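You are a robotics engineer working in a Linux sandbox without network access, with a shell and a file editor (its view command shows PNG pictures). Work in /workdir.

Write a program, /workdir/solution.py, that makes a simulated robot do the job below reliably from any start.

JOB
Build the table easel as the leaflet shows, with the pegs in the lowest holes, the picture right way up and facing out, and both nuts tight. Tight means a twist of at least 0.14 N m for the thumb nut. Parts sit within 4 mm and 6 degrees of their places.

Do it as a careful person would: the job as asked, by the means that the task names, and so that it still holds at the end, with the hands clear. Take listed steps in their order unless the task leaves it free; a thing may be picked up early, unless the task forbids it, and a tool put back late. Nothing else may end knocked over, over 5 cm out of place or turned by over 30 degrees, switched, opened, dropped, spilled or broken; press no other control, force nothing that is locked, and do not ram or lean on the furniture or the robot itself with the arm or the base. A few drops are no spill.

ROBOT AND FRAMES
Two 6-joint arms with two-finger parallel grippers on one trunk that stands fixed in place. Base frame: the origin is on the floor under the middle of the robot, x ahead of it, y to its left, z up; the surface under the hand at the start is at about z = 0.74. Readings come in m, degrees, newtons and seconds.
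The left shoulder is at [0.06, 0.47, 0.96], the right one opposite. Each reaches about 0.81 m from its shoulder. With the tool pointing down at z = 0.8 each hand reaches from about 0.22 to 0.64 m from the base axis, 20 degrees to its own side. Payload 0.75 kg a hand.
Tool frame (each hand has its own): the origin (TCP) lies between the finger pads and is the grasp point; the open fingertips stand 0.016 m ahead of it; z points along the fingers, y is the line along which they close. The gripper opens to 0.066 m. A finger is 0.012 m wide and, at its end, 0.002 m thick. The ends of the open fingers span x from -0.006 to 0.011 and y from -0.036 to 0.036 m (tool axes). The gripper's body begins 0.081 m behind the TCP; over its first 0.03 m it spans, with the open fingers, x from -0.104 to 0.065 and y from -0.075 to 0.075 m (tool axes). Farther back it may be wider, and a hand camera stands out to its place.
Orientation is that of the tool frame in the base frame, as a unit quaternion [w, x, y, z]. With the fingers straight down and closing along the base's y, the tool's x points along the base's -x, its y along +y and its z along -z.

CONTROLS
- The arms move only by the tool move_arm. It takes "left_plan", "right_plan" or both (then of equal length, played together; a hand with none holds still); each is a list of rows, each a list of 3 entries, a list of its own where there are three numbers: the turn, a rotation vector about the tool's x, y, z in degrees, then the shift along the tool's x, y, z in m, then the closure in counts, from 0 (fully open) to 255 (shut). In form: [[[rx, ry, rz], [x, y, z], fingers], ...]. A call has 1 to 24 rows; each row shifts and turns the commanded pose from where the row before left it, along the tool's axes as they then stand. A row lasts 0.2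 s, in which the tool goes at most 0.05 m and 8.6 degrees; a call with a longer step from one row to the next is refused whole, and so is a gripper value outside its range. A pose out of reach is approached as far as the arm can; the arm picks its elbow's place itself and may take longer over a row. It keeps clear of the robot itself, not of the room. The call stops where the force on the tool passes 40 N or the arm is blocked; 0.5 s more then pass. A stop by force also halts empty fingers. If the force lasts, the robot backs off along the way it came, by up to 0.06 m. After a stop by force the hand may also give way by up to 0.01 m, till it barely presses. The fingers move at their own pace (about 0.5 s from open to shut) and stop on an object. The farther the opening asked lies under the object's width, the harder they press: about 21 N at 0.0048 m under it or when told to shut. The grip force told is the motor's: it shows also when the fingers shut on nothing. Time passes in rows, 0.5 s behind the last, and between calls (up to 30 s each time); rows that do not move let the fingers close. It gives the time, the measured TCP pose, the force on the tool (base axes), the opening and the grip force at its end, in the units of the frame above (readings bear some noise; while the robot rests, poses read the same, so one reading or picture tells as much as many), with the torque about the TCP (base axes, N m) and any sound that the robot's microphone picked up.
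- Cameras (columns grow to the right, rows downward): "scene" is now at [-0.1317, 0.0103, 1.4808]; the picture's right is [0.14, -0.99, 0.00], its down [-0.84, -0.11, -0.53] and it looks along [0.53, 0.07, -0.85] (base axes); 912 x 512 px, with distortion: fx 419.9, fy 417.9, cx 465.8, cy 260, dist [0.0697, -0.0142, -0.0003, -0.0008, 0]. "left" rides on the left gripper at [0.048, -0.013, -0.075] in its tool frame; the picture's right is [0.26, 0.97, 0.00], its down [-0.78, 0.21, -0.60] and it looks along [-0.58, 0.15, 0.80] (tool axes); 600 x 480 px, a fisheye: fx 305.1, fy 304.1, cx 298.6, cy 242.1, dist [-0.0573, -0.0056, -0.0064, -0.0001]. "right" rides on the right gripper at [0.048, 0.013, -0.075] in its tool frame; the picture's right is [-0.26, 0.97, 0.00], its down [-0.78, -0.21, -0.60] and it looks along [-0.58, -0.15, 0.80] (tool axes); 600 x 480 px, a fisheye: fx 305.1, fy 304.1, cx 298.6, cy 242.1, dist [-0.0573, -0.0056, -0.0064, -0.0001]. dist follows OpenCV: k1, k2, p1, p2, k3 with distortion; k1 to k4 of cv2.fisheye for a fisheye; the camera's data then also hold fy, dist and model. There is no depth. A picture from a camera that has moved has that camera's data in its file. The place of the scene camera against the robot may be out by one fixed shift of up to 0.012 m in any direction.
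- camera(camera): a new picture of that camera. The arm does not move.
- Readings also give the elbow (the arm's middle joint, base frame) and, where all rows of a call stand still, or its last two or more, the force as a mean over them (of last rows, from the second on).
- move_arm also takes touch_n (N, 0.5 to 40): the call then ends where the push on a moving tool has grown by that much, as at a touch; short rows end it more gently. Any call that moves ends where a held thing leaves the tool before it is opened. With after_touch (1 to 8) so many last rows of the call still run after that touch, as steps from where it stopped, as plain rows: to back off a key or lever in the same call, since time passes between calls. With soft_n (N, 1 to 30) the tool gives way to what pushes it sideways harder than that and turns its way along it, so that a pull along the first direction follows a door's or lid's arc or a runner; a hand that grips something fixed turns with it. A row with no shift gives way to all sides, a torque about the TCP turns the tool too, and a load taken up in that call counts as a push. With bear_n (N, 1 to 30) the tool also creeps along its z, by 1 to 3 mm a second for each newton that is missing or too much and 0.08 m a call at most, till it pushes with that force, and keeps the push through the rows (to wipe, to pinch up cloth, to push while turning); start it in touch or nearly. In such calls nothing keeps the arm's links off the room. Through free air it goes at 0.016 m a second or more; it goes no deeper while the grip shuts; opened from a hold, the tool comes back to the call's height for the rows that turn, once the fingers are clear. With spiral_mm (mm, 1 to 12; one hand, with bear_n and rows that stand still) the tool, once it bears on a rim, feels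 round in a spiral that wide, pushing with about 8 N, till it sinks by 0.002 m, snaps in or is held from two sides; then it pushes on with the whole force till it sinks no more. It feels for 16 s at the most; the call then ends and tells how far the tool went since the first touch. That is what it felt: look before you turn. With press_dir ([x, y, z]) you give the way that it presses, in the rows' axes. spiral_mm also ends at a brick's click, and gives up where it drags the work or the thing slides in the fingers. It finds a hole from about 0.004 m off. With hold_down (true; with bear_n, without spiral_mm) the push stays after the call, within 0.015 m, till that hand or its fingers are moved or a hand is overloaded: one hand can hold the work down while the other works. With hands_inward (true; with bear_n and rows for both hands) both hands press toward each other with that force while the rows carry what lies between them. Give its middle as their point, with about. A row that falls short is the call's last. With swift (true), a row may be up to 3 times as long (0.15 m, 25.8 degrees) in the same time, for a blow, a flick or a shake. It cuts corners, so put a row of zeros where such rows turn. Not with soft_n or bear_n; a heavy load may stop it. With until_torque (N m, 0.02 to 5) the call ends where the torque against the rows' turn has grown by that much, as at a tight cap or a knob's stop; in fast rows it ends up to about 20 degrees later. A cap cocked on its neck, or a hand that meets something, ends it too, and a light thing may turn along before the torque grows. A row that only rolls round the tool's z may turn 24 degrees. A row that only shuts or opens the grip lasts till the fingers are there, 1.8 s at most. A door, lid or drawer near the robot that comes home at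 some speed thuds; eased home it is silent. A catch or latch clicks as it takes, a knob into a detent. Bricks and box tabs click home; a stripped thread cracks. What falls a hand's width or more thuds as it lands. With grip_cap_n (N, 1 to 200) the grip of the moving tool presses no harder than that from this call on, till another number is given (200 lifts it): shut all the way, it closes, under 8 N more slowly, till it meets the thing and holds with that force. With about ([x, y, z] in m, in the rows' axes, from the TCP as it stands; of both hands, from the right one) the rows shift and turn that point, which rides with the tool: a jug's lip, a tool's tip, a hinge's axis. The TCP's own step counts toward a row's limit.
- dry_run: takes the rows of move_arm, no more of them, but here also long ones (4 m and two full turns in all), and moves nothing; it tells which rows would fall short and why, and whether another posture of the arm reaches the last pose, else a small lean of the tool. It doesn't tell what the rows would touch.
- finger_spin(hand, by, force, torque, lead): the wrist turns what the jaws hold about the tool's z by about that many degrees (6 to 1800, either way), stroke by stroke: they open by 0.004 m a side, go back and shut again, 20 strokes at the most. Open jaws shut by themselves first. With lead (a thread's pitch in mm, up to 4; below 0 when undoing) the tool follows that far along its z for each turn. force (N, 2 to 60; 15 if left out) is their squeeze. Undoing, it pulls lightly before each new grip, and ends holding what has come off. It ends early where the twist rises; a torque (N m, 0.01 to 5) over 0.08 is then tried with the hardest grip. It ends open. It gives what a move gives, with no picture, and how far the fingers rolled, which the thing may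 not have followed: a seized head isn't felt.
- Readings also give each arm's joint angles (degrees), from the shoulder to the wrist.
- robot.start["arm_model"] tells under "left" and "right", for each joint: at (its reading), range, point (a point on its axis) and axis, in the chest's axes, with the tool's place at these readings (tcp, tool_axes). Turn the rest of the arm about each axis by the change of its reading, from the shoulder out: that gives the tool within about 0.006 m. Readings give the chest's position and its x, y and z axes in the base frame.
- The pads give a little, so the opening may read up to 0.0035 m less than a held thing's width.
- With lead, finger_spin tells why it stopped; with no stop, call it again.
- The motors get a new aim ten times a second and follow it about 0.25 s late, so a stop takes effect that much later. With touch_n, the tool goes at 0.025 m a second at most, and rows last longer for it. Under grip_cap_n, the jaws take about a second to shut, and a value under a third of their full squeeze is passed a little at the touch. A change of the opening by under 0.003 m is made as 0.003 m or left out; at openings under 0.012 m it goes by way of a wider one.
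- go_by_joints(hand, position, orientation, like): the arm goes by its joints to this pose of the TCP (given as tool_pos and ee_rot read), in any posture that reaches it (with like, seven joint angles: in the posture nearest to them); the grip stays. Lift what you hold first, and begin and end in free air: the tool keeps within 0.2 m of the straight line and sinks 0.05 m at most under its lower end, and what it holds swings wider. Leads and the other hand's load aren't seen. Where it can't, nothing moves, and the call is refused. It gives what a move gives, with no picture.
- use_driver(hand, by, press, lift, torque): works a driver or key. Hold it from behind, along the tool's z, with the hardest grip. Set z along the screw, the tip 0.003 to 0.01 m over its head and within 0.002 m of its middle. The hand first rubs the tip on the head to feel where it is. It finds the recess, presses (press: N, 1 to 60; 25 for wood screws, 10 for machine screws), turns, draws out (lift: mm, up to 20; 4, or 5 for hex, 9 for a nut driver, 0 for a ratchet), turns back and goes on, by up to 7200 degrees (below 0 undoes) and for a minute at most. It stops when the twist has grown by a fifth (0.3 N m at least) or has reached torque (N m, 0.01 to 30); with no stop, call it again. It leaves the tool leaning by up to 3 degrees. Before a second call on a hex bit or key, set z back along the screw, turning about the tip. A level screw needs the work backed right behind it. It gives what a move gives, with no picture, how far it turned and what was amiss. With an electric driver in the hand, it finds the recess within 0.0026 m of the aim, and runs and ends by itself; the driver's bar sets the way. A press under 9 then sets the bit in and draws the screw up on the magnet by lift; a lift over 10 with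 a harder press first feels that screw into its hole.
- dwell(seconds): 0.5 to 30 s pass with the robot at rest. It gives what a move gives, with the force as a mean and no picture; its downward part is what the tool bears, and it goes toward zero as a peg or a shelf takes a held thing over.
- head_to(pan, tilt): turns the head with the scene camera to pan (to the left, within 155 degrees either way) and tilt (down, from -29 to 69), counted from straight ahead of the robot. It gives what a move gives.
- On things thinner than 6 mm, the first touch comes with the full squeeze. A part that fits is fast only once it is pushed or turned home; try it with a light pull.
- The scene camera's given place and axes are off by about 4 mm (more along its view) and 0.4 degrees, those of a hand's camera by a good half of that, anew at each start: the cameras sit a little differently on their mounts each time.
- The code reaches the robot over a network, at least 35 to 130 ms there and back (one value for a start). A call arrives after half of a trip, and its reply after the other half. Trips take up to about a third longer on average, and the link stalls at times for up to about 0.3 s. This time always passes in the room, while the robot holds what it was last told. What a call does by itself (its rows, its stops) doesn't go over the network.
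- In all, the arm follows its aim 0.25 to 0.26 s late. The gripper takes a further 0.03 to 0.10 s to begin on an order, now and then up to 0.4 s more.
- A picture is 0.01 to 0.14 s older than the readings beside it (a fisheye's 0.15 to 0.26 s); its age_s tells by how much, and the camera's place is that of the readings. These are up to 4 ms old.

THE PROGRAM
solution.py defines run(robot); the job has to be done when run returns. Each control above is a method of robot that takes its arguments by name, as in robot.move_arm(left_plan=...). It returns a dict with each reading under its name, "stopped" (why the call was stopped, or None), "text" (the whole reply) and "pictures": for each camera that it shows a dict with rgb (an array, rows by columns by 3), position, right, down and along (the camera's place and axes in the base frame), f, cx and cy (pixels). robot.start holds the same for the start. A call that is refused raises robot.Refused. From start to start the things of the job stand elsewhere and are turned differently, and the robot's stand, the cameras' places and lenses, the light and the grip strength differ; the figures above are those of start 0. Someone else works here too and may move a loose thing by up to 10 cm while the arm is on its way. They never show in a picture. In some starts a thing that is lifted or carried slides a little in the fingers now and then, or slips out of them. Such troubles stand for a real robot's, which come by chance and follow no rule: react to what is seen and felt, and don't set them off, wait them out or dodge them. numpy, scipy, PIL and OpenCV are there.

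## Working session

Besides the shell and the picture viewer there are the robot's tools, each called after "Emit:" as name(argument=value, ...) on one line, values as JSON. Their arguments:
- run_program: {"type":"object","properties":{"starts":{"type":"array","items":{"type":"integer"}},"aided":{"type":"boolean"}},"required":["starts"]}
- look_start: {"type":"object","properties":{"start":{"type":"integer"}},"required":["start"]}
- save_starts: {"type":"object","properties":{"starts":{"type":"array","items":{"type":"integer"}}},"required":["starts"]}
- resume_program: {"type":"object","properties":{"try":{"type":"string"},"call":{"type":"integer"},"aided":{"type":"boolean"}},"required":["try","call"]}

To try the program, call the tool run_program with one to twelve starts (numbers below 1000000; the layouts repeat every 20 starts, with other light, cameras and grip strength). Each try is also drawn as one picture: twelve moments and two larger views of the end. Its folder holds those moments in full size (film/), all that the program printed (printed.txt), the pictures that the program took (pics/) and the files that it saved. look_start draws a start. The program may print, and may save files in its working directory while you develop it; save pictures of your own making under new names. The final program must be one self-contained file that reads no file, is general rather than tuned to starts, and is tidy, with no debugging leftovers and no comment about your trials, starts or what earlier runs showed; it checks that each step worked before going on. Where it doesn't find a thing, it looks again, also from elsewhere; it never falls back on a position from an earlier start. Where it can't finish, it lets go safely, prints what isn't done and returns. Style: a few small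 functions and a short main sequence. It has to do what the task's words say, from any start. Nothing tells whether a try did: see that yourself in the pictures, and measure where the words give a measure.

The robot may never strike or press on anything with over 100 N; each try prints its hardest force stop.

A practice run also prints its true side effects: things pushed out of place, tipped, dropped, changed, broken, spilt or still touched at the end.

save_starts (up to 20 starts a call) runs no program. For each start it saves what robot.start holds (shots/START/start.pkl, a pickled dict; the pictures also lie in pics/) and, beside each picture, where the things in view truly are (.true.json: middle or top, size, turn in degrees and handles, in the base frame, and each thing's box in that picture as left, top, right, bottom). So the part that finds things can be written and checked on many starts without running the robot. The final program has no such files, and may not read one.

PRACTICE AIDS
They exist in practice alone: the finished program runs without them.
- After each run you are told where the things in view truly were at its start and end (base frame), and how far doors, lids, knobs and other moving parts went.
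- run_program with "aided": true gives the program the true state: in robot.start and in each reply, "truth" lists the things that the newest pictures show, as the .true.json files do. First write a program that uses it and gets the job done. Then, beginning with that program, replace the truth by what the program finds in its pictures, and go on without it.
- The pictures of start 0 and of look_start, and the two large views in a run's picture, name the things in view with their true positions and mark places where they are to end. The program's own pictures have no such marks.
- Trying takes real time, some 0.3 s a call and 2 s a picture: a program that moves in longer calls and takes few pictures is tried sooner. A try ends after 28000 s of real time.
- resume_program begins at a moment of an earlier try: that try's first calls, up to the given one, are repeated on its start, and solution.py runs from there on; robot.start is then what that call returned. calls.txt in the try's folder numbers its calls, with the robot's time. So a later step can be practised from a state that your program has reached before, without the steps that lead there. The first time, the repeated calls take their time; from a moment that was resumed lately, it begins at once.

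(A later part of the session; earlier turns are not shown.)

```bash
cd /workdir/src; cat f_find.py g_plan.py h_hand.py
```

```text
# ---------------------------------------------------------------- finding things

FLAT = np.zeros(3)
RESTS = {BASE: [(FLAT, 0)], LEDGE: [(FLAT, 0)], CANVAS: [(FLAT, 0)], CLAMP: [(FLAT, 9.5), (Y * 7, 2.5)],
         RAIL: [(FLAT, 0), (FLAT, 9), (Y * 90, 11)], POT: [(FLAT, 0), (Y * 87, 21)], PEG: [(Y * 90, 8)],
         NUT: [(FLAT, 0), (X * 180, 15), (Y * 90, 13.5)],
         UPRIGHT: [(spin, height) for spin in (Y * 90, np.full(3, 69.28)) for height in (8, 20)]}


def guesses(cell, shape, views, centre, reach):
    """Resting poses round the centre (in the board's frame), the likeliest first."""
    board, found, steps = cell.board.T, [], np.arange(-reach, reach + 1, 5.0)
    spots = np.array([(x, y, -9 * (abs(x) > 165 or abs(y) > 405)) for x in steps + centre[0] for y in steps + centre[1]])
    for spin, height in RESTS[shape]:
        round_ = shape in (POT, NUT) and not spin[1]
        for yaw in [0] if round_ else np.arange(0, 360, np.clip(500 / np.ptp(shape.corners, axis=0).max(), 4, 20)):
            T, score = pose(Z * height, Z * yaw) @ turn(spin), 0
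            T = pose(-at(T, shape.middle) * (1, 1, 0)) @ T
            for view in views:
                k = np.flatnonzero(shape.outline(at(inv(board @ pose((*centre[:2], 0)) @ T), view.T[:3, 3])))
                k = k[np.linspace(0, len(k) - 1, 40).astype(int)]
                points = at(board, at(T, shape.points[k]) + spots[:, None])
                pixels = view.project(points)
                along = view.project(points + shape.along[k] @ (board @ T)[:3, :3].T) - pixels
                score += view.edge_strength(pixels, along[..., ::-1] * (1, -1), 2).mean(1)
            found += [(score[k], pose(spots[k]) @ T) for k in np.argsort(-score)[:40 if round_ else 3]]
    return [T for _, T in sorted(found, key=lambda f: -f[0])]


def locate(cell, part, views, centre, reach):
    """Tries to make out a part round the centre, lying flat or else tilted, and puts it in the scene."""
    shape, obstacles, tried, best = part.shape, cell.obstacles(None, cell.board), [], (0.66, None, None)
    tilt = 14 if shape in (POT, NUT, PEG) else 3
    for T in guesses(cell, shape, views, centre, reach):
        if len(tried) == 8:
            break
        alike = any(norm(at(T, shape.corners) - at(old, shape.corners), axis=1).max() < 12 for old in tried)
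        taken = any(norm(at(other.T, other.shape.middle) - at(cell.board.T @ T, shape.middle)) < 18 for other in cell.scene[1:])
        if not alike and not taken and obstacles.gap([(shape, cell.board.T @ pose(Z * 4) @ T)]) > -5:
            tried.append(T)
            for sigma, doubt in (((4, 4, 0.5, 0.5, 0.5, 3), 0), ((4, 4, 4, tilt, tilt, 3), 0.06)):
                part.lay(cell.board, T, sigma)
                share, count = fit(views, [part], cell.scene + [part])[part]
                if share * count / (count + 25) - doubt > best[0]:
                    best = share * count / (count + 25) - doubt, inv(cell.board.T) @ part.T, np.minimum(sigma, (1.5,) * 3 + (3, 3, 1))
    if best[1] is not None:
        part.lay(cell.board, *best[1:])
        fit(views, [part], cell.scene + [part])
        cell.scene.append(part)
    log('locate',names(cell)[part],round(best[0],2),six(inv(cell.board.T)@part.T))
    return part in cell.scene


def seek(cell, part, centre, reach):
    """Looks for a part round the centre from ever new sides."""
    if part in cell.scene:
        cell.scene.remove(part)
    point, views, last = at(cell.board.T, (*centre[:2], 0)), [], inv(cell.board.T) @ part.T
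    arm = min((a for a in cell.arms if not a.held), key=lambda a: norm(a.mount[:3, 3] - point))
    spots = point + rng.uniform(-reach, reach, (300, 3)) * (1, 1, 0) + Z * 8
    worth, others = np.exp(-(norm(spots - point, axis=1) / reach) ** 2), [(b.shape, b.T) for b in cell.scene]
    cell.park(cell.other(arm))
    arm.grip(OPEN)
    for _ in range(6):
        choice = cell.viewpoints(arm, rng.choice(spots, p=worth / worth.sum()), (190, 330), cell.obstacles(arm), 29, 25)
        ranked = sorted(choice, key=lambda c: -worth @ c[1].shows(spots, others) * (c[1].T[2, 3] > 900)
                        * min([norm(c[1].T[:3, 3] - view.T[:3, 3]) for view in views] + [120]))
        arm.visit([q for q, _ in ranked])
        cell.look([arm])
        views += cell.views
        worth = worth * np.where(views[-1].shows(spots, others), 0.5, 1)
        if len(views) > 1 and locate(cell, part, views[-3:], centre, reach):
            return
    part.put(cell.board, last, 0)
    raise Trouble("it is not to be found")


def calibrate(cell, arm):
    """Looks at the board from six unlike postures, which shows the arm's true geometry."""
    been, views = [], []
    for y, distances in zip((130, 200, 60, 300, 20, 260), [(330, 380)] * 2 + [(220, 320)] * 4):
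        choice = cell.viewpoints(arm, at(cell.board.T, Y * y * arm.side), distances, cell.obstacles(arm), 29, 25)
        ranked = sorted(choice, key=lambda c: -min([norm(c[0] - old) for old in been] + [60]) * (c[1].T[2, 2] < -0.4)
                        * sum(map(len, c[1].edges(cell.scene, cell.scene).values())) ** 0.5)
        arm.visit([q for q, _ in ranked])
        been.append(arm.q)
        cell.look([arm], (arm.jaws[:2], []))
        views += cell.views
    return views


def survey(cell):
    """Calibrates the arms and finds the parts that have no fixed place on the board."""
    fit([cell.view()], cell.scene, cell.scene)
    for arm in cell.arms:
        arm.anchor()
        cell.park(arm)
    loose = {cell.left: [(cell.pot, (0, 340, 0), 150)] + [(nut, (-50, 340, 0), 130) for nut in cell.nuts],
             cell.right: [(cell.ledge, (-100, -265, 0), 70), (cell.rail, (60, -265, 0), 70)]}
    for arm, parts in loose.items():
        views = calibrate(cell, arm)
        for part, centre, reach in parts:
            views.sort(key=lambda view: -unit(at(inv(view.T) @ cell.board.T, centre))[2])
            if not locate(cell, part, views[:4], centre, reach):
                seek(cell, part, centre, reach)
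        cell.park(arm)


# ---------------------------------------------------------------- planning

Grasp = namedtuple("Grasp", "T width cost")


def pinches(points, closing, toward, leans, width, reach, sides=(1, -1), cost=0):
    """Grasps as tool poses in a part's frame. The fingertips pass the point by reach; the middle is best."""
    return [Grasp(aimed(point, at(turn(closing * lean), toward), closing * side) @ pose(Z * reach - PAD), width,
                  cost + abs(point[1]) / 30) for point, lean, side in product(points, leans, sides)]


TILTS = np.r_[-75:76:15, -52, 52, -67, 67]
GRASPS = {
    UPRIGHT: [g for closing, toward, side in ((Y, X, -1), (X, Y, 1))
              for g in pinches([Z * 100, Z * 135], closing, toward, range(-45, 46, 15), 16, 5, [side])],
    PEG: pinches([Z * 11], Y, -Z, range(0, 91, 15), 16, 4),
    POT: pinches([Z * 34], Y, -Z, range(0, 61, 15), 45.5, 5) + pinches([Z * 30], Y, -Z, range(75, 121, 15), 45.5, 5, cost=2),
    NUT: pinches([Z * 11], Y, -Z, range(0, 91, 6), 27.5, 4),
    LEDGE: pinches(box([-10.3], range(-90, 91, 15), [9]), X, -Z, TILTS, 53, 3)
    + pinches(box([-10.3], (-45, 0, 45), [10]), unit(X - Z * 0.12), -Z - X * 0.12, [0], 53, 3, cost=3),
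    CLAMP: pinches(box([-8.5], range(-75, 76, 15), [7]), X, -Z, TILTS, 49, 3),
    RAIL: pinches(box([0], range(-70, 71, 14), [7]), X, -Z, TILTS, 22, 3) + pinches([Z * 6], Z, X, TILTS, 12, 4),
    CANVAS: pinches(box([0], (-80, -25, 0, 25, 80), [112]), X, -Z, TILTS, 15, 4),
}
ROUND = [turn(Z * angle) for angle in range(0, 360, 15)]
ALIKE = {UPRIGHT: ROUND[::12], PEG: ROUND, POT: ROUND, NUT: ROUND, LEDGE: ROUND[:1], CLAMP: ROUND[:1], CANVAS: ROUND[:1],
         RAIL: ROUND[::12] + [T @ pose(Z * 12, X * 180) for T in ROUND[::12]]}


def best_turn(arm, obstacles, shape, grasp, T, way):
    """The cost of a grasp at a part that is at T and moves by way, and the cheapest of the part's symmetries."""
    options, best = [], (np.inf, None)
    for S in ALIKE[shape]:
        tool = T @ S @ grasp.T
        if arm.solve(tool) is not None:
            postures = [arm.solve(P) for P in (tool, tool @ pose(-Z * 35), pose(way / 2) @ tool, pose(way) @ tool)]
            if all(q is not None for q in postures):
                options.append((40 / (min(map(slack, postures)) + 1), S, postures))
    for cost, S, postures in sorted(options, key=lambda option: option[0]):
        worst = 0
        for q in postures:
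            if cost + worst < best[0]:
                body = arm.body(q, grasp.width + 9)
                bulk, jaws = obstacles.gap(body[:3]), obstacles.gap(body[3:])
                worst = max(worst, 50 / bulk + 10 / jaws if min(bulk / 2, jaws) > 1.5 else np.inf)
        if cost + worst < best[0]:
            best = cost + worst, S
    return best


def way_out(obstacles, part):
    """The straight move that frees a part: a peg leaves its hole lengthwise, all else goes up."""
    if part.shape is PEG and obstacles.gap([(PEG, part.T)]) < -2:
        return part.T[:3, 2] * 32
    return Z * 40


def meeting(giver, taker, obstacles, shape, first, second):
    """The cost of passing a part between these two grasps, and the pose in the air where that is done."""
    best = np.inf, None
    hands = Obstacles(giver.grasper(first.T, first.width + 12) + giver.grasper(first.T @ pose(-Z * 20), first.width + 12))
    gap = min(hands.gap(taker.grasper(second.T @ pose(-Z * back), second.width + 16)) for back in (0, 20))
    for _ in range(40 if gap > 3 else 0):
        wanted = [rng.normal((0.4, -0.8 * arm.side, -0.3), 0.35) for arm in (giver, taker)]
        spot, axes = rng.uniform((240, -130, 900), (460, 130, 1130)), [first.T[:3, 2], rng.normal(second.T[:3, 2], 0.2)]
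        T = aimed(spot, np.subtract(*wanted), np.add(*wanted)) @ inv(aimed(first.T[:3, 3], np.subtract(*axes), np.add(*axes)))
        postures = [(arm, arm.solve(T @ grasp.T @ pose(-Z * back))) for arm, grasp in ((giver, first), (taker, second)) for back in (0, 40)]
        if all(q is not None for _, q in postures):
            cost = 60 / (min(slack(q) for _, q in postures) + 1) + 20 / gap
            if cost < best[0] and all(obstacles.gap(arm.body(q, OPEN) + [(shape, T)]) > 25 for arm, q in postures):
                best = cost, T
    return best


def plan(cell, part, goal, way):
    """How to get a part to its goal: an (arm, grasp), or two of them and the pose where the part is passed."""
    shape, obstacles, picks, places = part.shape, cell.obstacles(None, part), {}, {}
    holder = cell.holder
    if holder:
        picks[holder, None] = grasp = Grasp(inv(holder.load[1]), holder.width, 0)
        cost, S = best_turn(holder, obstacles, shape, grasp, goal, way)
        if S is not None:
            return cost, [(holder, grasp)], None
    for arm, (k, grasp) in product(cell.arms, enumerate(GRASPS[shape])):
        cost, S = (0, None) if holder else best_turn(arm, obstacles, shape, grasp, part.T, way_out(obstacles, part))
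        if S is not None:
            picks[arm, k] = Grasp(S @ grasp.T, grasp.width, cost + grasp.cost)
        cost, S = best_turn(arm, obstacles, shape, grasp, goal, way)
        if S is not None:
            places[arm, k] = grasp._replace(cost=cost + grasp.cost)
    plans = [(grasp.cost + places[key].cost, [(key[0], grasp)], None) for key, grasp in picks.items() if key in places]
    passes = [(first.cost + second.cost + 8 + rng.random(), giver, first, taker, second._replace(T=S @ second.T))
              for ((giver, _), first), ((taker, _), second) in product(picks.items(), places.items())
              if giver is not taker for S in ALIKE[shape] * (4 if holder else 1)]
    for tried, (cost, giver, first, taker, second) in enumerate(sorted(passes, key=lambda option: option[0])[:3000]):
        if plans and (tried > 300 or cost > min(option[0] for option in plans)):
            break
        extra, T = meeting(giver, taker, obstacles, shape, first, second)
        if T is not None:
            plans.append((cost + extra, [(giver, first), (taker, second)], T))
    if not plans:
        raise Trouble("no grasp serves")
    return min(plans, key=lambda option: option[0])


# ---------------------------------------------------------------- handling

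SHIFTED, SLID, SLIPPED = (1.5, 1.5, 1.5, 2, 2, 2), (1.2, 0.1, 1.2, 0.3, 2.5, 0.3), (0.5, 0.1, 0.5, 0.3, 1.2, 0.3)


def sight(cell, arms, part, sigma, *others):
    """Looks at a part that may have moved by about sigma, on the table or in the fingers, and gives the others' shares."""
    frame = cell.holder.clasp if cell.holder and cell.holder.held is part else part
    *shares, own = cell.look(arms, *others, ([part], [(frame, sigma)]))
    if own < (0.4 if part.shape is PEG else 0.55):
        raise Trouble("it is not where it was")
    return shares


def way_back(arm, T, width):
    """The shift in the tool's frame, straight back or aslant, that best gets the hand clear from this pose."""
    obstacles = arm.cell.obstacles(arm)

    def room(shift):
        postures = [arm.solve(T @ pose(shift * share)) for share in (0.3, 0.6, 1)]
        if any(q is None for q in postures):
            return -np.inf
        *near, far = (obstacles.gap(arm.body(q, width)) for q in postures)
        return 3 * min(*near, 4) + min(far, 16) + min(slack(postures[-1]), 4) - abs(shift[0]) / 30

    return max((at(turn(Y * angle), -Z * length) for length in (35, 48) for angle in range(-45, 46, 15)), key=room)


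def pick(cell, arm, part, grasp, force):
    """Grips a part, from where it lies or from the other hand, and lifts it."""
    giver, obstacles = cell.holder, cell.obstacles(arm, part)
    way = way_out(obstacles, part)
    opening = max(np.minimum(OPEN, grasp.width + np.arange(8, 22, 2)),
                  key=lambda w: min(obstacles.gap(arm.grasper(part.T @ grasp.T, w)), (w - grasp.width) / 2))
    arm.grip(opening)
    back = way_back(arm, part.T @ grasp.T, opening)
    arm.travel(arm.solve(part.T @ grasp.T @ pose(back)))
    for share, sigma in ((0.45, SLID if giver else SHIFTED), (0, SLIPPED if giver else 0.4)):
        sight(cell, [arm, giver] if giver else [arm], part, sigma)
        arm.settle(part.T @ grasp.T @ pose(back * share), PAD, 1 + 2 * share)
    if norm(at(inv(part.T @ grasp.T) @ arm.hand.T, PAD) - PAD) > 4:
        raise Trouble("the fingers do not get at it")
    arm.rest()
    arm.grip(0, force)
    if abs(arm.width + 1.5 - grasp.width) > 4:
        raise Trouble("the fingers missed it")
    arm.hold(part, grasp.T)
    if giver:
        giver.held = None
        withdraw(giver)
    else:
        cell.taken_from = part.T
        arm.slide(pose(way) @ arm.hand.T, 5)
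    sight(cell, [arm], part, SLID)


def withdraw(arm, margin=12):
    arm.grip(min(OPEN, arm.width + margin))
    arm.slide(arm.hand.T @ pose(way_back(arm, arm.hand.T, arm.width)))


def put_down(cell, arm):
    """Lays the held part back where it lay, or else on a free spot of the board, as level as the grip allows."""
    part, (shape, load) = arm.held, arm.load
    obstacles, places, options = cell.obstacles(arm, part), [(pose(Z) @ cell.taken_from @ S, 0) for S in ALIKE[shape]], []
    for (spin, _), _ in product(RESTS[shape], range(1500)):
        tilt = rng.normal(size=3) * rng.choice((0, 0, 10, 30)) * (shape is not CANVAS)
        T = pose(rng.uniform((-140, -380, 0), (140, 380, 0)), Z * rng.uniform(0, 360)) @ turn(tilt) @ turn(spin)
        places.append((cell.board.T @ pose(Z * (1.5 - at(T, shape.corners)[:, 2].min())) @ T, 1 + norm(tilt) / 5))
    for T, cost in places:
        postures = [arm.solve(pose(Z * height) @ T @ inv(load)) for height in (0, 20, 40)]
        if all(q is not None for q in postures):
            room = obstacles.gap(arm.body(postures[0], arm.width + 12))
            if room > 2 and (not cost or obstacles.gap([(shape, pose(Z * 25) @ T)]) > 23):
                options.append((cost + 10 / room + 10 / (min(map(slack, postures)) + 1), T))
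    if not options:
        raise Trouble("it cannot be put down")
    T = min(options, key=lambda option: option[0])[1]
    arm.travel(arm.solve(pose(Z * 40) @ T @ inv(load)))
    sight(cell, [arm], part, SLIPPED)
    arm.settle(pose(Z * 15) @ T @ inv(arm.load[1]), PAD, 1.5)
    arm.slide(T @ inv(arm.load[1]), 4)
    arm.rest()
    part.lay(cell.board, inv(cell.board.T) @ part.T, SHIFTED)
    arm.held = None
    withdraw(arm)


def fetch(cell, part, goal, way, force):
    """Gets the part into a hand that can bring it to its goal, and gives that arm."""
    _, legs, meeting_place = plan(cell, part, goal, way)
    (arm, grasp), (last, last_grasp) = legs[0], legs[-1]
    log('plan',names(cell)[part],_,[(a.name,at(g.T,PAD).round(),g.T[:3,2].round(1)) for a,g in legs])
    cell.park(cell.other(arm))
    if not arm.held:
        pick(cell, arm, part, grasp, force)
    if last is not arm:
        arm.travel(arm.solve(meeting_place @ inv(arm.load[1])))
        pick(cell, last, part, last_grasp, force)
        cell.park(arm)
    return last


def knowledge(view, body, point, radius, scene):
    """What a view tells about the position of the body's edges near the point, as an information matrix."""
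    k = view.edges([body], scene).get(body, np.zeros(0, int))
    k = k[norm(at(body.T, body.shape.points[k]) - point, axis=1) < radius]
    _, normals, slope, _ = view.predict(body, k)
    rows = np.einsum("ni,nij->nj", normals, slope[..., :3])
    return rows.T @ rows * min(1, 30 / (len(k) + 1))


def watch(cell, arm, groups, point, radius, tools):
    """Brings the other arm's camera to where it best adds to this arm's, clear of the tool poses to come."""
    helper, own = cell.other(arm), View(cell.lenses[arm.name], arm.eye, arm.bulk)
    swept = [p for T in tools if arm.solve(T) is not None for p in arm.body(arm.solve(T), OPEN, arm.load)]
    known = [0.3 * np.eye(3) + sum(knowledge(own, b, point, radius, cell.scene) for b in group) / 2 for group in groups]
    choice = cell.viewpoints(helper, point, (100 + radius / 2, 260 + radius), cell.obstacles(helper, also=swept), 20, 50)
    ranked = sorted(choice, key=lambda c: sum(np.trace(inv(info + sum(knowledge(c[1], b, point, radius, cell.scene) for b in group)))
                                              for info, group in zip(known, groups)))
    helper.grip(OPEN)
    helper.visit([q for q, _ in ranked])


def behold(cell, groups, point, radius):
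    """Brings the cameras of the empty hands to where they best show these groups of bodies near the point."""
    for arm in sorted(cell.arms, key=lambda arm: -norm(arm.mount[:3, 3] - point)):
        if not cell.other(arm).held:
            watch(cell, arm, groups, point, radius, [])
```

```bash
cd /workdir/src; cat i_fit.py j_nut.py k_main.py
```

```text
# ---------------------------------------------------------------- putting parts in their places

Seat = namedtuple("Seat", "bearer pose entry partners radius")
NUDGED, ROCKED = (1, 1, 0, 0, 0, 0.5), (0, 0, 0.05, 0.15, 0.2, 0.2)
PLAY = {UPRIGHT: (0.05, 0.05, 0.1, 0.15, 0.12, 0.3), PEG: (0.1, 0.1, 0.4, 0.6, 0.6, 0), NUT: (0.15, 0.15, 0.2, 0.2, 0.2, 0),
        POT: (0.2, 0.2, 0.1, 0.2, 0.2, 0), LEDGE: (0.3, 0.3, 0.15, 0.1, 0.4, 0.15), CANVAS: (0.5, 0.4, 0.15, 0.1, 0.3, 0.2),
        CLAMP: (0.4, 0.5, 0.15, 0.1, 0.4, 0.2), RAIL: (0.4, 0.6, 0.1, 0.1, 0.3, 0.3)}
CREEPS = {PEG: 2, NUT: 2, CANVAS: 1}


def between(cell, height, ahead=0):
    """The pose midway between the uprights at this height over their feet."""
    right, left = (at(upright.T, Z * height) for upright in cell.uprights)
    return aimed((left + right) / 2, sum(upright.T[:3, 2] for upright in cell.uprights), left - right) @ pose(-X * ahead)


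def stir(cell, arms, part, sigma):
    """Looks at a part and at the easel, which it may have pushed about. The fitted parts move within their play,
    and some creep along one axis."""
    cell.stand.forget(0.85)
    for other in cell.easel:
        other.forget([1 if axis == CREEPS.get(other.shape) else 0.9 for axis in range(6)])
    doubts = [(other, PLAY[other.shape]) for other in cell.easel if other is not part]
    posts = [([other], [(other, play)]) for other, play in doubts if other.shape is UPRIGHT]
    rest = [(other, play) for other, play in doubts if other.shape is not UPRIGHT]
    groups = [([cell.base], [(cell.base, NUDGED)])] + [([other for other, _ in rest], rest + [(cell.stand, ROCKED)])] * bool(rest)
    if sight(cell, arms, part, sigma, *groups, *posts)[0] < 0.45:
        raise Trouble("the base is not where it was")


class Fitting:
    """A held part on the way to its seat. The part may pivot in the fingers; the hand keeps its attitude."""

    def __init__(self, cell, arm, part, seat):
        self.cell, self.arm, self.part, self.seat = cell, arm, part, seat
        grasp, goal = Grasp(inv(arm.load[1]), arm.width, 0), seat.pose(0)
        _, S = best_turn(arm, cell.obstacles(None, part), part.shape, grasp, goal, goal[:3, 2] * (seat.entry + 15))
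        if S is None:
            raise Trouble("a part is held so that it cannot be put in")
        part.nominal = part.nominal @ inv(S)
        self.attitude, self.tip = inv(arm.load[1]), Z * part.shape.corners[:, 2].min()

    @property
    def height(self):
        return (inv(self.seat.pose(0)) @ self.part.T)[2, 3]

    def miss(self, point):
        """How far this point of the part lies beside its way."""
        return (at(inv(self.seat.pose(self.height)) @ self.part.T, point) - point) * (1, 1, 0)

    def tool(self, height, point, bias=FLAT):
        """The tool's pose at which this point of the part is on its way, at that height."""
        T = self.seat.pose(height) @ self.attitude
        return pose(at(self.seat.pose(height), point + bias) - at(T @ self.arm.load[1], point)) @ T

    def move(self, height, point, bias=FLAT):
        self.arm.nudge(self.tool(height, point, bias), at(self.arm.load[1], point))

    def look(self):
        stir(self.cell, self.cell.arms, self.part, SLIPPED)
        log('   seen %.1f'%self.height,self.miss(self.tip)[:2],spin_of(inv(self.seat.pose(0))@self.part.T),'base',six(inv(self.cell.board.T)@self.cell.base.T)[[0,1,5]])

    def line_up(self, height, within):
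        """Hovers before the seat, with the part turned straight if there is room for that."""
        arm, old, self.attitude = self.arm, self.attitude, inv(self.arm.load[1])
        obstacles = self.cell.obstacles(arm, self.part)
        postures = [arm.solve(self.tool(h, self.tip)) for h in (height, 0)]
        if any(q is None or obstacles.gap(arm.body(q, arm.width)[:3]) < 5 for q in postures):
            self.attitude = old
        arm.settle(self.tool(height, self.tip), at(arm.load[1], self.tip), within)

    def approach(self):
        arm, seat = self.arm, self.seat
        arm.travel(arm.solve(self.tool(seat.entry + 15, self.tip)))
        watch(self.cell, arm, ([self.part], seat.partners), seat.pose(seat.entry)[:3, 3], seat.radius,
              [self.tool(h, self.tip) @ pose(-Z * back) for h in (seat.entry, seat.entry / 2, 0) for back in (0, 35)])
        self.look()
        self.line_up(seat.entry + 5, 2)
        self.look()

    def enter(self):
        """Sets the part against the opening till it goes in."""
        entry = self.seat.entry
        for _ in range(12):
            self.line_up(entry + 2.5, 1)
            bias = FLAT
            for _ in range(4):
                log('   at %.1f'%self.height,self.miss(self.tip)[:2])
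                self.move(min(self.height, entry) - 5, self.tip, bias)
                log('   fk %.1f'%self.height,self.miss(self.tip)[:2])
                bias = np.clip(bias - 0.5 * self.miss(self.tip), -2, 2)
                self.look()
                if self.height < entry - min(3.5, entry / 4):
                    return
                if norm(self.miss(self.tip)) > 1.8:
                    break
            self.move(entry + 3, self.tip)
        raise Trouble("a part does not go in")

    def push_home(self):
        """Slides the part on, in long steps while it runs and short ones while it binds."""
        step, stalls, bias = 6, 0, FLAT
        while self.height > 1 + stalls / 2:
            before, clasp = self.height, at(inv(self.part.T) @ self.arm.clasp.T, FLAT)
            self.move(max(before - step, -3), clasp, bias)
            log('   fk %.1f'%self.height,self.miss(clasp)[:2])
            bias = np.clip(0.7 * bias - 0.5 * self.miss(clasp), -2, 2)
            self.look()
            runs = before - self.height > 0.5 * min(step, before)
            step, stalls = (min(2 * step, 45), 0) if runs else (6, stalls + 1)
            if stalls > 5:
                raise Trouble("a part binds")

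    def back_out(self):
        if self.arm.width > 4:
            way = self.seat.pose(0)[:3, 2] * (self.seat.entry + 15 - self.height)
            self.arm.slide(pose(way) @ self.arm.hand.T, 5)

    def release(self):
        snap(self.cell,'in')
        T, self.arm.held = self.part.T, None
        self.part.put(self.seat.bearer, inv(self.seat.bearer.T) @ T, 0.3)
        self.arm.rest()
        withdraw(self.arm, 9)
        stir(self.cell, self.cell.arms, self.part, 1)
        self.part.rebase()
        log('final %.1f'%self.height,self.miss(self.tip),spin_of(inv(self.seat.pose(0))@self.part.T),'base',six(inv(self.cell.board.T)@self.cell.base.T))


def seats(cell):
    """Where each part belongs, in the leaflet's order. A seat's pose is a function of the height over it."""
    def on(parent, T):
        return lambda height: parent.T @ T @ pose(Z * height)

    def across(level, entry, partners, ahead=0):
        return Seat(cell.stand, lambda height: between(cell, level + height, ahead), entry or STUD_TIP - level, partners, 95)

    base, uprights, ledge = cell.base, cell.uprights, PEG_HOLE + 7.6
    return {
        cell.pot: Seat(base, on(base, pose((-80, 0, 7.2))), 13.5, [base], 45),
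        **{upright: Seat(cell.stand, on(base, BEAM @ pose((0, y, -MORTISE_DEPTH))), MORTISE_DEPTH, [base], 40)
           for upright, y in zip(uprights, (-60, 60))},
        **{peg: Seat(upright, on(upright, pose((-8, 0, PEG_HOLE), -Y * 90)), 25, [upright], 45)
           for peg, upright in zip(cell.pegs, uprights)},
        cell.ledge: across(ledge, None, uprights),
        cell.canvas: across(ledge + 16, 9, [cell.ledge], 18),
        cell.clamp: across(ledge + 16 + 127, None, uprights),
        cell.rail: across(SHOULDER, None, uprights),
        **{nut: Seat(upright, on(upright, pose(Z * (SHOULDER + 12))), STUD_TIP - SHOULDER - 12, [upright], 30)
           for nut, upright in zip(cell.nuts, uprights)},
    }


def offset(cell, part):
    """A part's pose in the frame of its seat."""
    return inv(seats(cell)[part].pose(0)) @ part.T


def seated(cell, part):
    """Whether a part is in its seat. A nut may still be high on its stud, and what can be pushed home a little off."""
    T, room = offset(cell, part), {NUT: (3, 3, 8.5), PEG: (3, 3, 12), CANVAS: (6, 12, 4)}.get(part.shape, 4)
    return part in cell.easel and (abs(T[:3, 3]) < room).all() and T[2, 2] > np.cos(12 * RAD)


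def mount(cell, part):
    seat = seats(cell)[part]
    goal = seat.pose(0)
    arm = fetch(cell, part, goal, goal[:3, 2] * (seat.entry + 15), 10 if part.shape is POT else 200)
    snap(cell,'held')
    fitting = Fitting(cell, arm, part, seat)
    fitting.approach()
    if part.shape is PEG:
        arm.grip(0, 5)
    try:
        fitting.enter()
        if part.shape is not NUT:
            fitting.push_home()
    except Trouble:
        fitting.back_out()
        raise
    fitting.release()
    if not seated(cell, part):
        raise Trouble("it does not sit right")


# ---------------------------------------------------------------- truing up

def pusher(cell, part, spot, way):
    """The arm and the tool pose, in the frame of the part's seat, with the most room to push at this spot."""
    seat, obstacles, options = seats(cell)[part].pose(0), cell.obstacles(None, part), []
    for arm, _ in product(cell.arms, range(900)):
        T = aimed(spot, rng.normal(way, 0.3), rng.normal(size=3)) @ pose(-PAD)
        skew = abs(T[:3, 0] @ way)
        postures = [arm.solve(seat @ pose(way * distance) @ T) for distance in (-35, 2)]
        if T[:3, 2] @ way > 0.6 and skew < 0.4 and all(q is not None for q in postures):
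            body = arm.body(postures[1], 0)
            room = min(obstacles.gap(body), obstacles.gap(body[:3]) / 4, *(slack(q) / 2 for q in postures))
            options.append((room - 2 * skew, arm, pose(-way * 5 * skew) @ T))
    room, arm, T = max(options, key=lambda option: option[0], default=(0, None, None))
    log('shove',names(cell)[part],room,arm and (arm.name,T[:3,2],T[:3,0]))
    if room < 0.3:
        raise Trouble("it cannot be pushed to its place")
    return arm, T


def shove(cell, part, spot, way):
    """Pushes a part along way with shut fingertips, till they stand where this spot of it belongs."""
    seat, (arm, T) = seats(cell)[part], pusher(cell, part, spot, way)

    def tool(distance):
        return seat.pose(0) @ pose(way * distance) @ T

    cell.park(cell.other(arm))
    arm.grip(0)
    arm.travel(arm.solve(tool(-35)))
    watch(cell, arm, [seat.partners], at(seat.pose(0), spot), 60, [tool(-35), tool(0)])
    for distance in (-18, -10, -4, 0, 1.5, 3, 5, 7):
        stir(cell, cell.arms, part, 0.3 + 1.5 * np.r_[abs(way), FLAT])
        reached = (at(inv(tool(0) @ inv(T)) @ arm.hand.T, PAD) - at(T, PAD)) @ way
        log('  reached %.1f'%reached,offset(cell,part)[:3,3],'base',six(inv(cell.board.T)@cell.base.T)[[0,1,5]])
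        if reached > -1:
            break
        arm.nudge(tool(distance), PAD)
    part.put(part.parent, inv(part.parent.T) @ part.T @ pose(-way * (offset(cell, part)[:3, 3] @ way)), 0.5)
    arm.slide(tool(-35))
    if reached < -2.5:
        raise Trouble("it does not go home")


def true_up(cell):
    """Pushes back the pegs and the canvas, which creep when the easel is rocked."""
    for peg in cell.pegs:
        shove(cell, peg, np.array([-4.5, 0, 18]), -Z)
    aside = offset(cell, cell.canvas)[1, 3]
    if abs(aside) > 2:
        shove(cell, cell.canvas, np.array([0, 89 * np.sign(aside), 35]), -Y * np.sign(aside))


# ---------------------------------------------------------------- tightening

TWISTS = pinches([Z * 12], Y, -Z, range(24, 73, 6), 27.5, 5.5)
NOTCH, TIGHT = 5, 0.18


def widest_swing(cell, nut):
    """The arm that can swing farthest round the nut, and its tool poses in the nut's frame, clockwise."""
    obstacles, swings = cell.obstacles(None, nut), []

    def free(arm, T):
        postures = [arm.solve(nut.T @ pose(Z * height) @ T) for height in (4, -7)]
        return all(q is not None and slack(q) > 4.5 for q in postures) and obstacles.gap(arm.body(postures[1], 42)[:3]) > 8

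    for arm, grasp in product(cell.arms, TWISTS):
        flagged = [(free(arm, T), T) for T in (turn(-Z * angle) @ grasp.T for angle in range(0, 360, NOTCH))]
        swings += [(arm, [T for _, T in run][:25]) for ok, run in groupby(flagged * 2, key=lambda f: f[0]) if ok]
    arm, swing = max(swings, key=lambda swing: len(swing[1]), default=(None, []))
    if len(swing) < 5:
        raise Trouble("there is no room to turn it")
    return arm, swing


def sweep(arm, nut, swing):
    """Goes through the swing, bearing down a little. Gives the twist that is read at its end."""
    arm.follow([nut.T @ pose(-Z * min(1, k / 3)) @ T for k, T in enumerate(swing[1:], 1)])
    return arm.torque @ nut.T[:3, 2]


def stroke(cell, arm, nut, swing, force):
    """Swings back, grips the nut, turns it and lets go. Gives the twist."""
    nearest = np.argmin([norm(spin_of(inv(nut.T @ T) @ arm.hand.T)) for T in swing])
    arm.follow([nut.T @ T for T in swing[nearest::-1]])
    stir(cell, [arm], nut, PLAY[NUT])
    arm.settle(nut.T @ swing[0], PAD, 1.2)
    e0=(inv(nut.T)@arm.hand.T@inv(swing[0]))[:3,3]
    arm.rest()
    arm.grip(0, force)
    if not 22 < arm.width < 30:
        raise Trouble("the fingers missed it")
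    twist = sweep(arm, nut, swing)
    log('stroke',force,'w %.1f'%arm.width,'err',e0,(inv(nut.T)@arm.hand.T@inv(swing[-1]))[:3,3],'twist %.2f'%twist,arm.squeeze,'h %.2f'%offset(cell,nut)[2,3],'base',six(inv(cell.board.T)@cell.base.T)[[0,1,5]])
    arm.rest()
    arm.grip(42)
    return twist


def tighten(cell, nut):
    """Runs a nut down with a light grip, then tightens it with short, hard strokes."""
    arm, swing = widest_swing(cell, nut)
    cell.park(cell.other(arm))
    arm.grip(42)
    arm.travel(arm.solve(nut.T @ swing[0] @ pose(-Z * 25)))
    stir(cell, [arm], nut, PLAY[NUT])
    arm.settle(nut.T @ swing[0], PAD, 2)
    idle = [sweep(arm, nut, swing)]
    log('swing',arm.name,len(swing),idle)
    for _ in range(4500 // (NOTCH * len(swing))):
        twist = stroke(cell, arm, nut, swing, 8)
        if offset(cell, nut)[2, 3] > 1.5:
            idle.append(twist)
        elif twist - np.median(idle) > 0.06:
            snap(cell,'seated',(swing,))
            if any(stroke(cell, arm, nut, swing[-7:], 200) - np.median(idle) > TIGHT for _ in range(2)):
                return withdraw(arm, 0)
    raise Trouble("it does not get tight")


# ---------------------------------------------------------------- the job

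NAMES = {POT: "the pot", UPRIGHT: "an upright", PEG: "a peg", LEDGE: "the ledge", CANVAS: "the canvas",
         CLAMP: "the clamp bar", RAIL: "the head rail", NUT: "a thumb nut"}


def clear_hands(cell):
    """Takes the empty hands away; a hand that has lost its part is empty, too."""
    for arm in cell.arms:
        if arm.held and arm.width < 4:
            arm.held.put(cell.board, inv(cell.board.T) @ arm.held.T, 0)
            cell.scene.remove(arm.held)
            arm.held = None
        if not arm.held and cell.obstacles(arm).gap(arm.body(arm.q, arm.width)) < 10:
            with suppress(Trouble):
                withdraw(arm, 12 + 20 * (arm.width < 4))
        arm.anchor()
        if not arm.held:
            with suppress(Trouble):
                cell.park(arm)


def found_at(cell, part, parent, T):
    """Whether a close look from two sides shows the part near this pose."""
    part.put(parent, inv(parent.T) @ T, 0)
    cell.scene = [other for other in cell.scene if other is not part] + [part]
    behold(cell, [[part]], at(T, part.shape.middle), 100)
    return cell.look(cell.arms, ([part], [(part, SHIFTED)]))[0] > 0.68


def recover(cell, part, attempt):
    """After trouble: finds the easel and the part anew, and every other time puts a held part down."""
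    clear_hands(cell)
    refit([cell.view()], [cell.base] + cell.easel, cell.scene, [(cell.base, (6, 6, 0, 0, 0, 2))])
    last, seat, arm = part.T, seats(cell)[part], cell.holder
    if arm:
        behold(cell, [[part]], at(last, part.shape.middle), 100)
        sight(cell, cell.arms, part, SLID)
        cell.park(cell.other(arm))
        if attempt % 2:
            return
        put_down(cell, arm)
        last = part.T
    places = [(part.parent, last)] * (part in cell.scene)
    if norm(offset(cell, part)[:2, 3]) < 12:
        places.append((seat.bearer, seat.pose(6 * (part.shape is NUT))))
    if not any(found_at(cell, part, *place) for place in places):
        part.put(cell.board, inv(cell.board.T) @ last, 0)
        seek(cell, part, at(inv(cell.board.T) @ last, part.shape.middle) + rng.normal(size=3) * 15 * (attempt - 1), 140)


def install(cell, part):
    """Puts a part in its place, in several attempts if need be."""
    for attempt in range(7):
        try:
            if attempt:
                recover(cell, part, attempt)
            if not seated(cell, part):
                mount(cell, part)
            snap(cell,names(cell)[part])
            if part.shape is NUT:
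                tighten(cell, part)
            return
        except Trouble as trouble:
            print(f"Trouble with {NAMES[part.shape]}: {trouble}.")
            log('TROUBLE',trouble); snap(cell,'trouble')
    raise Trouble(f"{NAMES[part.shape]} and what follows it")
```

```bash
cd /workdir/dev; ls; cat build.py s4.py; cat ed.py lib.py tr.sh; ls ../runs | tail -30; df -h /workdir | tail -1
```

```text
base.py
build.py
cal.pkl
cal.py
cal2.pkl
cal2.py
cal3.py
cal_0.5.pkl
cal_1.5.pkl
cal_1.pkl
cal_2.2.pkl
dbg.py
ed.py
f1.py
f2.py
f3.py
f4.py
f5.py
g1.py
g2.py
g3.py
hooks.py
k2.pkl
k2.py
k3.py
k4.py
kcal.py
kin.py
l1.py
l2.py
l3.py
lib.py
lk.py
lz.py
m1.py
m2.py
mv.py
p1.py
p2.py
p3.py
p4.py
pegset.py
re1.py
s1.py
s10.py
s11.py
s2.py
s3.py
s4.py
s5.py
s6.py
s7.py
s8.py
s9.py
t1.py
t2.py
tools.py
tr.sh
vis0.py
x1.py
x2.py
x3.py
x4.py
x5.py
x6.py
x7.py
y1.py
y2.py
y3.py
y4.py
z1.py
z2.py
z3.py
z4.py
z5.py
z6.py
"usage: build.py steps.py [snapshot]"
import sys,glob,base64
src=''.join(open(f).read() for f in sorted(glob.glob('/workdir/src/[a-y]_*.py')))
st=base64.b64encode(open(glob.glob(sys.argv[2])[0],'rb').read()).decode() if len(sys.argv)>2 else ''
open('/workdir/solution.py','w').write(src+open('/workdir/dev/dbg.py').read()+open('/workdir/dev/hooks.py').read()+open(sys.argv[1]).read()+'\nSTATE=%r\n'%st)
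print(len(st),glob.glob(sys.argv[2]) if st else '')
import resource,os
def offs(c): return 'pegs %.1f %.1f'%tuple(offset(c,p)[2,3] for p in c.pegs),'canvas',six(offset(c,c.canvas))[:3],'base',six(inv(c.board.T)@c.base.T)[[0,1,5]]
def steps(c):
    global stroke
    log('begin',{k:v for k,v in os.environ.items() if 'THREAD' in k},cv2.getNumThreads())
    stroke0=stroke; n=[0]
    def stroke(cell,arm,*a):
        r=stroke0(cell,arm,*a); n[0]+=1
        if n[0]%4==0: cell.robot.camera(camera=cell.other(arm).name)
        return r
    if not STATE: survey(c); snap(c,'survey')
    for part in list(seats(c))[:LAST]:
        log('=====',names(c)[part],time.ctime(),'cpu %.0f'%time.process_time(),'rss %.0f'%(resource.getrusage(0).ru_maxrss/1e3))
        if not (STATE and part.shape is not NUT and seated(c,part)): install(c,part)
    if LAST>10:
        snap(c,'tight')
        for a in c.arms: c.park(a)
        behold(c,[c.pegs[:1],c.pegs[1:],[c.canvas]],between(c,PEG_HOLE,20)[:3,3],100); stir(c,c.arms,c.canvas,1); log(*offs(c))
        true_up(c); log(*offs(c))
    for a in c.arms: c.park(a)
    log('done',time.ctime())
LAST=11
def sub(f,a,b,n=1):
    f='/workdir/src/'+[x for x in __import__('os').listdir('/workdir/src') if x.startswith(f+'_')][0]
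    s=open(f).read(); assert s.count(a)>=1,(f,a); open(f,'w').write(s.replace(a,b) if n==0 else s.replace(a,b,n))
def redo(f,start,end,new):
    f='/workdir/src/'+[x for x in __import__('os').listdir('/workdir/src') if x.startswith(f+'_')][0]
    s=open(f).read(); i=s.index(start); j=s.index(end,i+1) if end else len(s); open(f,'w').write(s[:i]+new+s[j:])
import glob,pickle,sys,json,time,os
for f in sorted(glob.glob('/workdir/src/[a-y]_*.py'))+['/workdir/dev/dbg.py','/workdir/dev/hooks.py']: exec(compile(open(f).read(),f,'exec'))
from tools import grid
def load(p): return restore(open(sorted(glob.glob('/workdir/runs/'+p))[-1],'rb').read())

from tools import loadpic
def pics(run):
    "call number -> picture file"
    d='/workdir/runs/'+run; cams=[int(l.split()[0]) for l in open(d+'/calls.txt') if 'camera' in l]
    fs=sorted(glob.glob(d+'/pics/*.png'),key=lambda f:int(f.split('/')[-1].split('_')[0])); fs=[f for f in fs if not f.split('/')[-1].startswith('000_')]
    return dict(zip(cams[-len(fs):],fs[-len(cams):]))
def viewof(c,f):
    n=f.split('_')[-1][:-4]; arm={'left':c.left,'right':c.right}.get(n)
    return View(loadpic(f),arm.eye if arm else c.head,c.left.bulk+c.right.bulk+[a.stalk for a in c.arms if a is not arm]+[c.platform])
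def lastviews(run,c):
    P=pics(run); k=CALLS[0]; out=[]
    while k in P: out.insert(0,viewof(c,P[k])); k-=1
    return out
#!/bin/bash
# tr.sh RUN before after : context of troubles
grep -v "    at \|    fk \|locate" /workdir/runs/$1/log.txt | grep -B$2 -A$3 -m${4:-9} TROUBLE | cut -c1-${W:-170}
014_start5
015_start5
016_start5
017_start5
018_start5
019_start5
020_start5
021_start5
022_start5
023_start5
024_start0
024_start3
025_start13
025_start15
025_start17
025_start18
025_start2
025_start7
025_start8
025_start9
026_start0
026_start1
026_start13
026_start14
026_start15
026_start17
026_start2
026_start3
026_start5
026_start7
/dev/vda        252G  4.5G   77G   6% /
```

```bash
cd /workdir/dev; cat dbg.py hooks.py pegset.py lk.py lz.py z2.py z3.py
```

```text
import pickle, time, base64, zlib
np.set_printoptions(precision=2,suppress=True,linewidth=220)
def reset(): Frame.every,Frame.error,Frame.cov=[],np.zeros(0),np.zeros((0,0))
def overlay(view,bodies,scene,s=2,crop=None):
    im=cv2.resize(np.ascontiguousarray(view.picture['rgb'][:,:,::-1]),None,fx=s,fy=s,interpolation=cv2.INTER_CUBIC)
    for b,k in view.edges(bodies,scene).items():
        px,n,_,_=view.predict(b,k); m,c=view.nearest_edges(px,n,2); lit=m*0+1
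        for u,ok,l in zip(px,(abs(m)<1)&(c>0),lit): cv2.circle(im,tuple(int(x) for x in np.round(((u+.5)*s-.5)*4)),3,(255,60,0) if ok else (0,0,255) if l else (0,200,0),-1,cv2.LINE_AA,2)
    return im[::-1,::-1] if view.picture.get('model')=='fisheye' else im
def names(c):
    d={c.board:'board',c.base:'base',c.clamp:'clamp',c.canvas:'canvas',c.ledge:'ledge',c.rail:'rail',c.pot:'pot'}
    for k in (0,1):
        d.update({c.uprights[k]:'up%d'%k,c.pegs[k]:'peg%d'%k,c.nuts[k]:'nut%d'%k})
        for a in c.arms: d[a.jaws[k]]=a.name[0]+'f%d'%k
    return d
def tell(c,r): n=names(c); return ' '.join('%s %.2f/%d'%(n[b],*v) for b,v in r.items() if v[1])
def six(T): return np.r_[T[:3,3],spin_of(T)]
def sigma(f): return np.sqrt(np.diag(Frame.cov)[f.slot])
import io
TRUTH=[]; CALLS=[0]; MOVES=[]; NOW=[0]; CELL=[None]; SHOTS=[0]; QUIET=[False]
class Spy:
    def __init__(s,robot): s.robot=robot; s.start=robot.start; s.Refused=robot.Refused; s.last=robot.start
    def __getattr__(s,name):
        def call(**kw):
            r=getattr(s.robot,name)(**kw); CALLS[0]+=1; NOW[0]=r.get('t',NOW[0])
            if 'truth' in r and name=='camera': TRUTH.append((CALLS[0],NOW[0],kw['camera'],r['truth']))
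            if name!='camera':
                s.last=r
                ex=[x for x in r['text'].split('\n') if not x.startswith(('hardest press','stops so far','left_','right_','chest','head','t:','left joints','right joints'))]
                if ex or r['stopped']: log('!!',r['stopped'],ex)
            return r
        return call
LOGF=[]
def log(*a):
    if not LOGF: LOGF.append(open('log.txt','a') if RUN[0] else None)
    print('[%d %.0fs]'%(CALLS[0],NOW[0]),*a,flush=True,file=LOGF[0])
    if RUN[0] and a and str(a[0]).startswith(('=====','!!','done','pegs')): print('[%d %.0fs]'%(CALLS[0],NOW[0]),*a[:2],flush=True)
RUN=[False]
class P(pickle.Pickler):
    def persistent_id(s,o):
        if isinstance(o,Spy): return 'ROBOT'
        if isinstance(o,Shape) or (isinstance(o,type) and o.__module__==Frame.__module__):
            for k,v in globals().items():
                if v is o: return k
                if k in('FINGERS','KNUCKLES') and o in v: return '%s[%d]'%(k,v.index(o))
def dumps(x): f=io.BytesIO(); P(f).dump(x); return f.getvalue()
def loads(b,robot=None):
    class U(pickle.Unpickler):
        def persistent_load(s,k): return robot if k=='ROBOT' else eval(k,globals())
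    return U(io.BytesIO(b)).load()
def snap(c,tag='',extra=None):
    keep=c.lenses,getattr(c,'views',None); c.views=[]
    c.lenses={k:{**p,'rgb':np.zeros(p['rgb'].shape,np.uint8)} for k,p in c.lenses.items()}
    open(('pre_%04d.pkl'%CALLS[0]) if tag=='pre' else 'snap_%d%s.pkl'%(CALLS[0],tag and '_'+tag),'wb').write(zlib.compress(dumps((c,Frame.every,Frame.error,Frame.cov.astype(np.float32) if tag=='pre' else Frame.cov,CALLS[0],extra)),1)); c.lenses,c.views=keep
def restore(b,robot=None):
    c,Frame.every,Frame.error,Frame.cov,CALLS[0],extra=loads(zlib.decompress(b),robot); CELL[0]=c; c.extra=extra; Frame.cov=Frame.cov.astype(float)
    for a in c.arms: a.__dict__.setdefault('strained',False)
    return c
def bare(v):
    w=View(v.picture,v.eye,v.blockers); w.fixed=v.fixed; return w
def hook():
    global fit
    look0,fit0,drive0=Cell.look,fit,Arm.drive
    def look(c,arms,*first):
        for a in arms: a.rest()
        if SAVE: snap(c,'pre',(arms,first))
        r=look0(c,arms,*first); n=names(c)
        log('look',[a.name[0] for a in arms],' '.join('%s %.2f'%('+'.join(n[b] for b in g[0]) if len(g[0])<3 else 'easel',v) for g,v in zip(first,r)))
        cv2.imwrite('look_%04d.jpg'%CALLS[0],np.hstack([overlay(v,c.scene,c.scene,1.5) for v in c.views]),[cv2.IMWRITE_JPEG_QUALITY,85])
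        return r
    def drive(a,path,learn=False,**kw):
        q0=a.q; drive0(a,path,learn,**kw); MOVES.append((a.name,q0,np.array(path[-3:]),inverse(inv(a.mount)@a.aim),a.q,learn,bool(a.held)))
    Cell.look,Arm.drive=look,drive
SAVE=True
def state(a,T=None,tag=''):
    r=a.cell.robot.last; e='' if T is None else six(inv(T)@a.hand.T)
    log(tag,a.name[0],'err',e,'q',a.q.round(),'F',r[a.name+'_contact_force'],'w %.1f'%a.width)
def run(robot):
    import traceback
    RUN[0]=True; hook(); robot=Spy(robot)
    if STATE: c=restore(base64.b64decode(STATE),robot); c.note(robot.start) if 'left_tool_pos' in robot.start else 0
    else: c=CELL[0]=Cell(robot)
    try: steps(c)
    except Exception: print(traceback.format_exc()[-900:])
    snap(c,'end'); pickle.dump(MOVES,open('moves.pkl','wb')); pickle.dump(TRUTH,open('truth.pkl','wb'))
from lib import *
import re
def looks(run,a,b,pat=None):
    "looks between two marks of the log: (end call, pre call, line)"
    txt=open('/workdir/runs/%s/log.txt'%run).read(); i=txt.find('===== '+a); j=txt.find('===== '+b) if b else -1
    if i<0: return []
    pres=sorted(int(f[-8:-4]) for f in glob.glob('/workdir/runs/%s/pre_*.pkl'%run))
    return [(int(m[1]),max(p for p in pres if p<int(m[1])),m[0]) for m in re.finditer(r'\[(\d+) \d+s\] look.*',txt[i:j if j>0 else None]) if not pat or re.search(pat,m[0])]
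PIC={}
def pre(run,k0):
    c=restore(open('/workdir/runs/%s/pre_%04d.pkl'%(run,k0),'rb').read()); arms,groups=c.extra
    P_=PIC.get(run) or PIC.setdefault(run,pics(run))
    return c,[viewof(c,P_[k0+1+j]) for j in range(len(arms))],groups
import cv2,sys,numpy as np
from tools import grid
run=sys.argv[1]; s=float(sys.argv[2])
ims=[]
for k in map(int,sys.argv[3:]):
    im=cv2.imread('/workdir/runs/%s/look_%04d.jpg'%(run,k))
    for j in range(im.shape[1]//900):
        i=cv2.resize(im[:,j*900:j*900+900],None,fx=s,fy=s,interpolation=cv2.INTER_AREA); cv2.putText(i,str(k),(4,20),0,.7,(0,255,0),2); ims.append(i)
cv2.imwrite('/workdir/v/a.png',grid(ims,max(1,int(1850/ims[0].shape[1]))))
"lz.py RUN part half calls... : raw and overlay crops round a part at the looks ending at these calls"
from lib import *
run,nm,half=sys.argv[1],sys.argv[2],int(sys.argv[3]); P_=pics(run); out=[]
pres=sorted(int(f[-8:-4]) for f in glob.glob('/workdir/runs/%s/pre_*.pkl'%run))
for call in map(int,sys.argv[4:]):
    k0=max(p for p in pres if p<call); c=restore(open('/workdir/runs/%s/pre_%04d.pkl'%(run,k0),'rb').read()); arms,groups=c.extra
    part={v:k for k,v in names(c).items()}[nm]; ov=cv2.imread('/workdir/runs/%s/look_%04d.jpg'%(run,call))
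    for j,a in enumerate(arms):
        v=viewof(c,P_[k0+1+j]); u=v.project(at(part.T,part.shape.middle)[None])[0]; u=np.clip(u,half,v.size-half).astype(int)
        raw=v.picture['rgb'][u[1]-half:u[1]+half,u[0]-half:u[0]+half,::-1][::-1,::-1]
        raw=(255*(raw/255.)**0.6).astype(np.uint8)
        o=ov[:,j*900:j*900+900][::-1,::-1]; o=o[int((u[1]-half)*1.5):int((u[1]+half)*1.5),int((u[0]-half)*1.5):int((u[0]+half)*1.5)][::-1,::-1]
        for im in (raw,o):
            im=cv2.resize(np.ascontiguousarray(im),(300,300),interpolation=cv2.INTER_CUBIC); cv2.putText(im,'%d %s'%(call,a.name[0]),(4,16),0,.5,(0,255,0),1); out.append(im)
cv2.imwrite('/workdir/v/a.png',grid(out,6))
import pickle,sys,numpy as np,re
def creep(run):
    T=pickle.load(open('/workdir/runs/%s/truth.pkl'%run,'rb')); marks=[(int(m[1]),m[2]) for m in re.finditer(r'\[(\d+) \d+s\] (?:===== )(\w+)',open('/workdir/runs/%s/log.txt'%run).read())]
    known={}; out={0:[],1:[]}
    for call,t,cam,tr in T:
        th=tr['things'] if isinstance(tr,dict) else tr
        ups=sorted([x for x in th if x['name']=='easel upright' and x['centre'][2]>0.88],key=lambda x:x['centre'][1])
        if len(ups)<2: continue
        a,b=(np.array(u['centre'][:2]) for u in ups); y=(b-a)/np.linalg.norm(b-a); x=np.array([y[1],-y[0]])
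        for p in th:
            if p['name']=='ledge peg' and p['centre'][2]>0.81:
                c=np.array(p['centre'][:2]); k=int(np.linalg.norm(c-b)<np.linalg.norm(c-a))
                d=c-(a,b)[k]
                if abs(d@y)<0.006: out[k].append((call,t,-(d@x)*1000-15))
    print(run)
    for k in (0,1):
        o=np.array(out[k]); s=''
        if not len(o): continue
        for (c0,n),(c1,_) in zip(marks,marks[1:]+[(99999,'')]):
            m=o[(o[:,0]>=c0)&(o[:,0]<c1)]
            if len(m) and n not in('pot','up0','up1','peg0'):
                s+=' %s:'%n+','.join('%.0f'%np.median(x[:,2]) for x in np.array_split(m,min(len(m),6 if 'nut' in n else 2)))
        print('  ',k,s)
for s in (0,1,2,5,7,13,14,17): creep('026_start%d'%s)
import pickle,sys,numpy as np,re
run=sys.argv[1]
T=pickle.load(open('/workdir/runs/%s/truth.pkl'%run,'rb'))
L=[l for l in open('/workdir/runs/%s/log.txt'%run) if re.search('stroke|swing',l)]
def nuts(call,after):
    for c,t,cam,tr in (T if after else T[::-1]):
        if (c>call if after else c<call):
            n=sorted([x for x in tr if x['name']=='thumb nut' and x['centre'][2]>1],key=lambda x:x['centre'][1])
            if n: return n
for i,l in enumerate(L):
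    if 'swing' in l: side=0 if 'right' in l else -1; print(l.strip()[:60]); continue
    h=float(re.search(r' h (\S+)',l)[1]); call=int(l[1:].split()[0])
    if h<0.9 or ' 200 ' in l:
        a,b=nuts(call,0),nuts(call,1)
        print('  ',re.sub(r'err \[.*?\]','',l.strip())[:130],'| turn',b and round((a[side]['yaw']-b[side]['yaw']+90)%360-90),b and b[side]['centre'][2])
if len(sys.argv)>2: print(nuts(99999,0))
```

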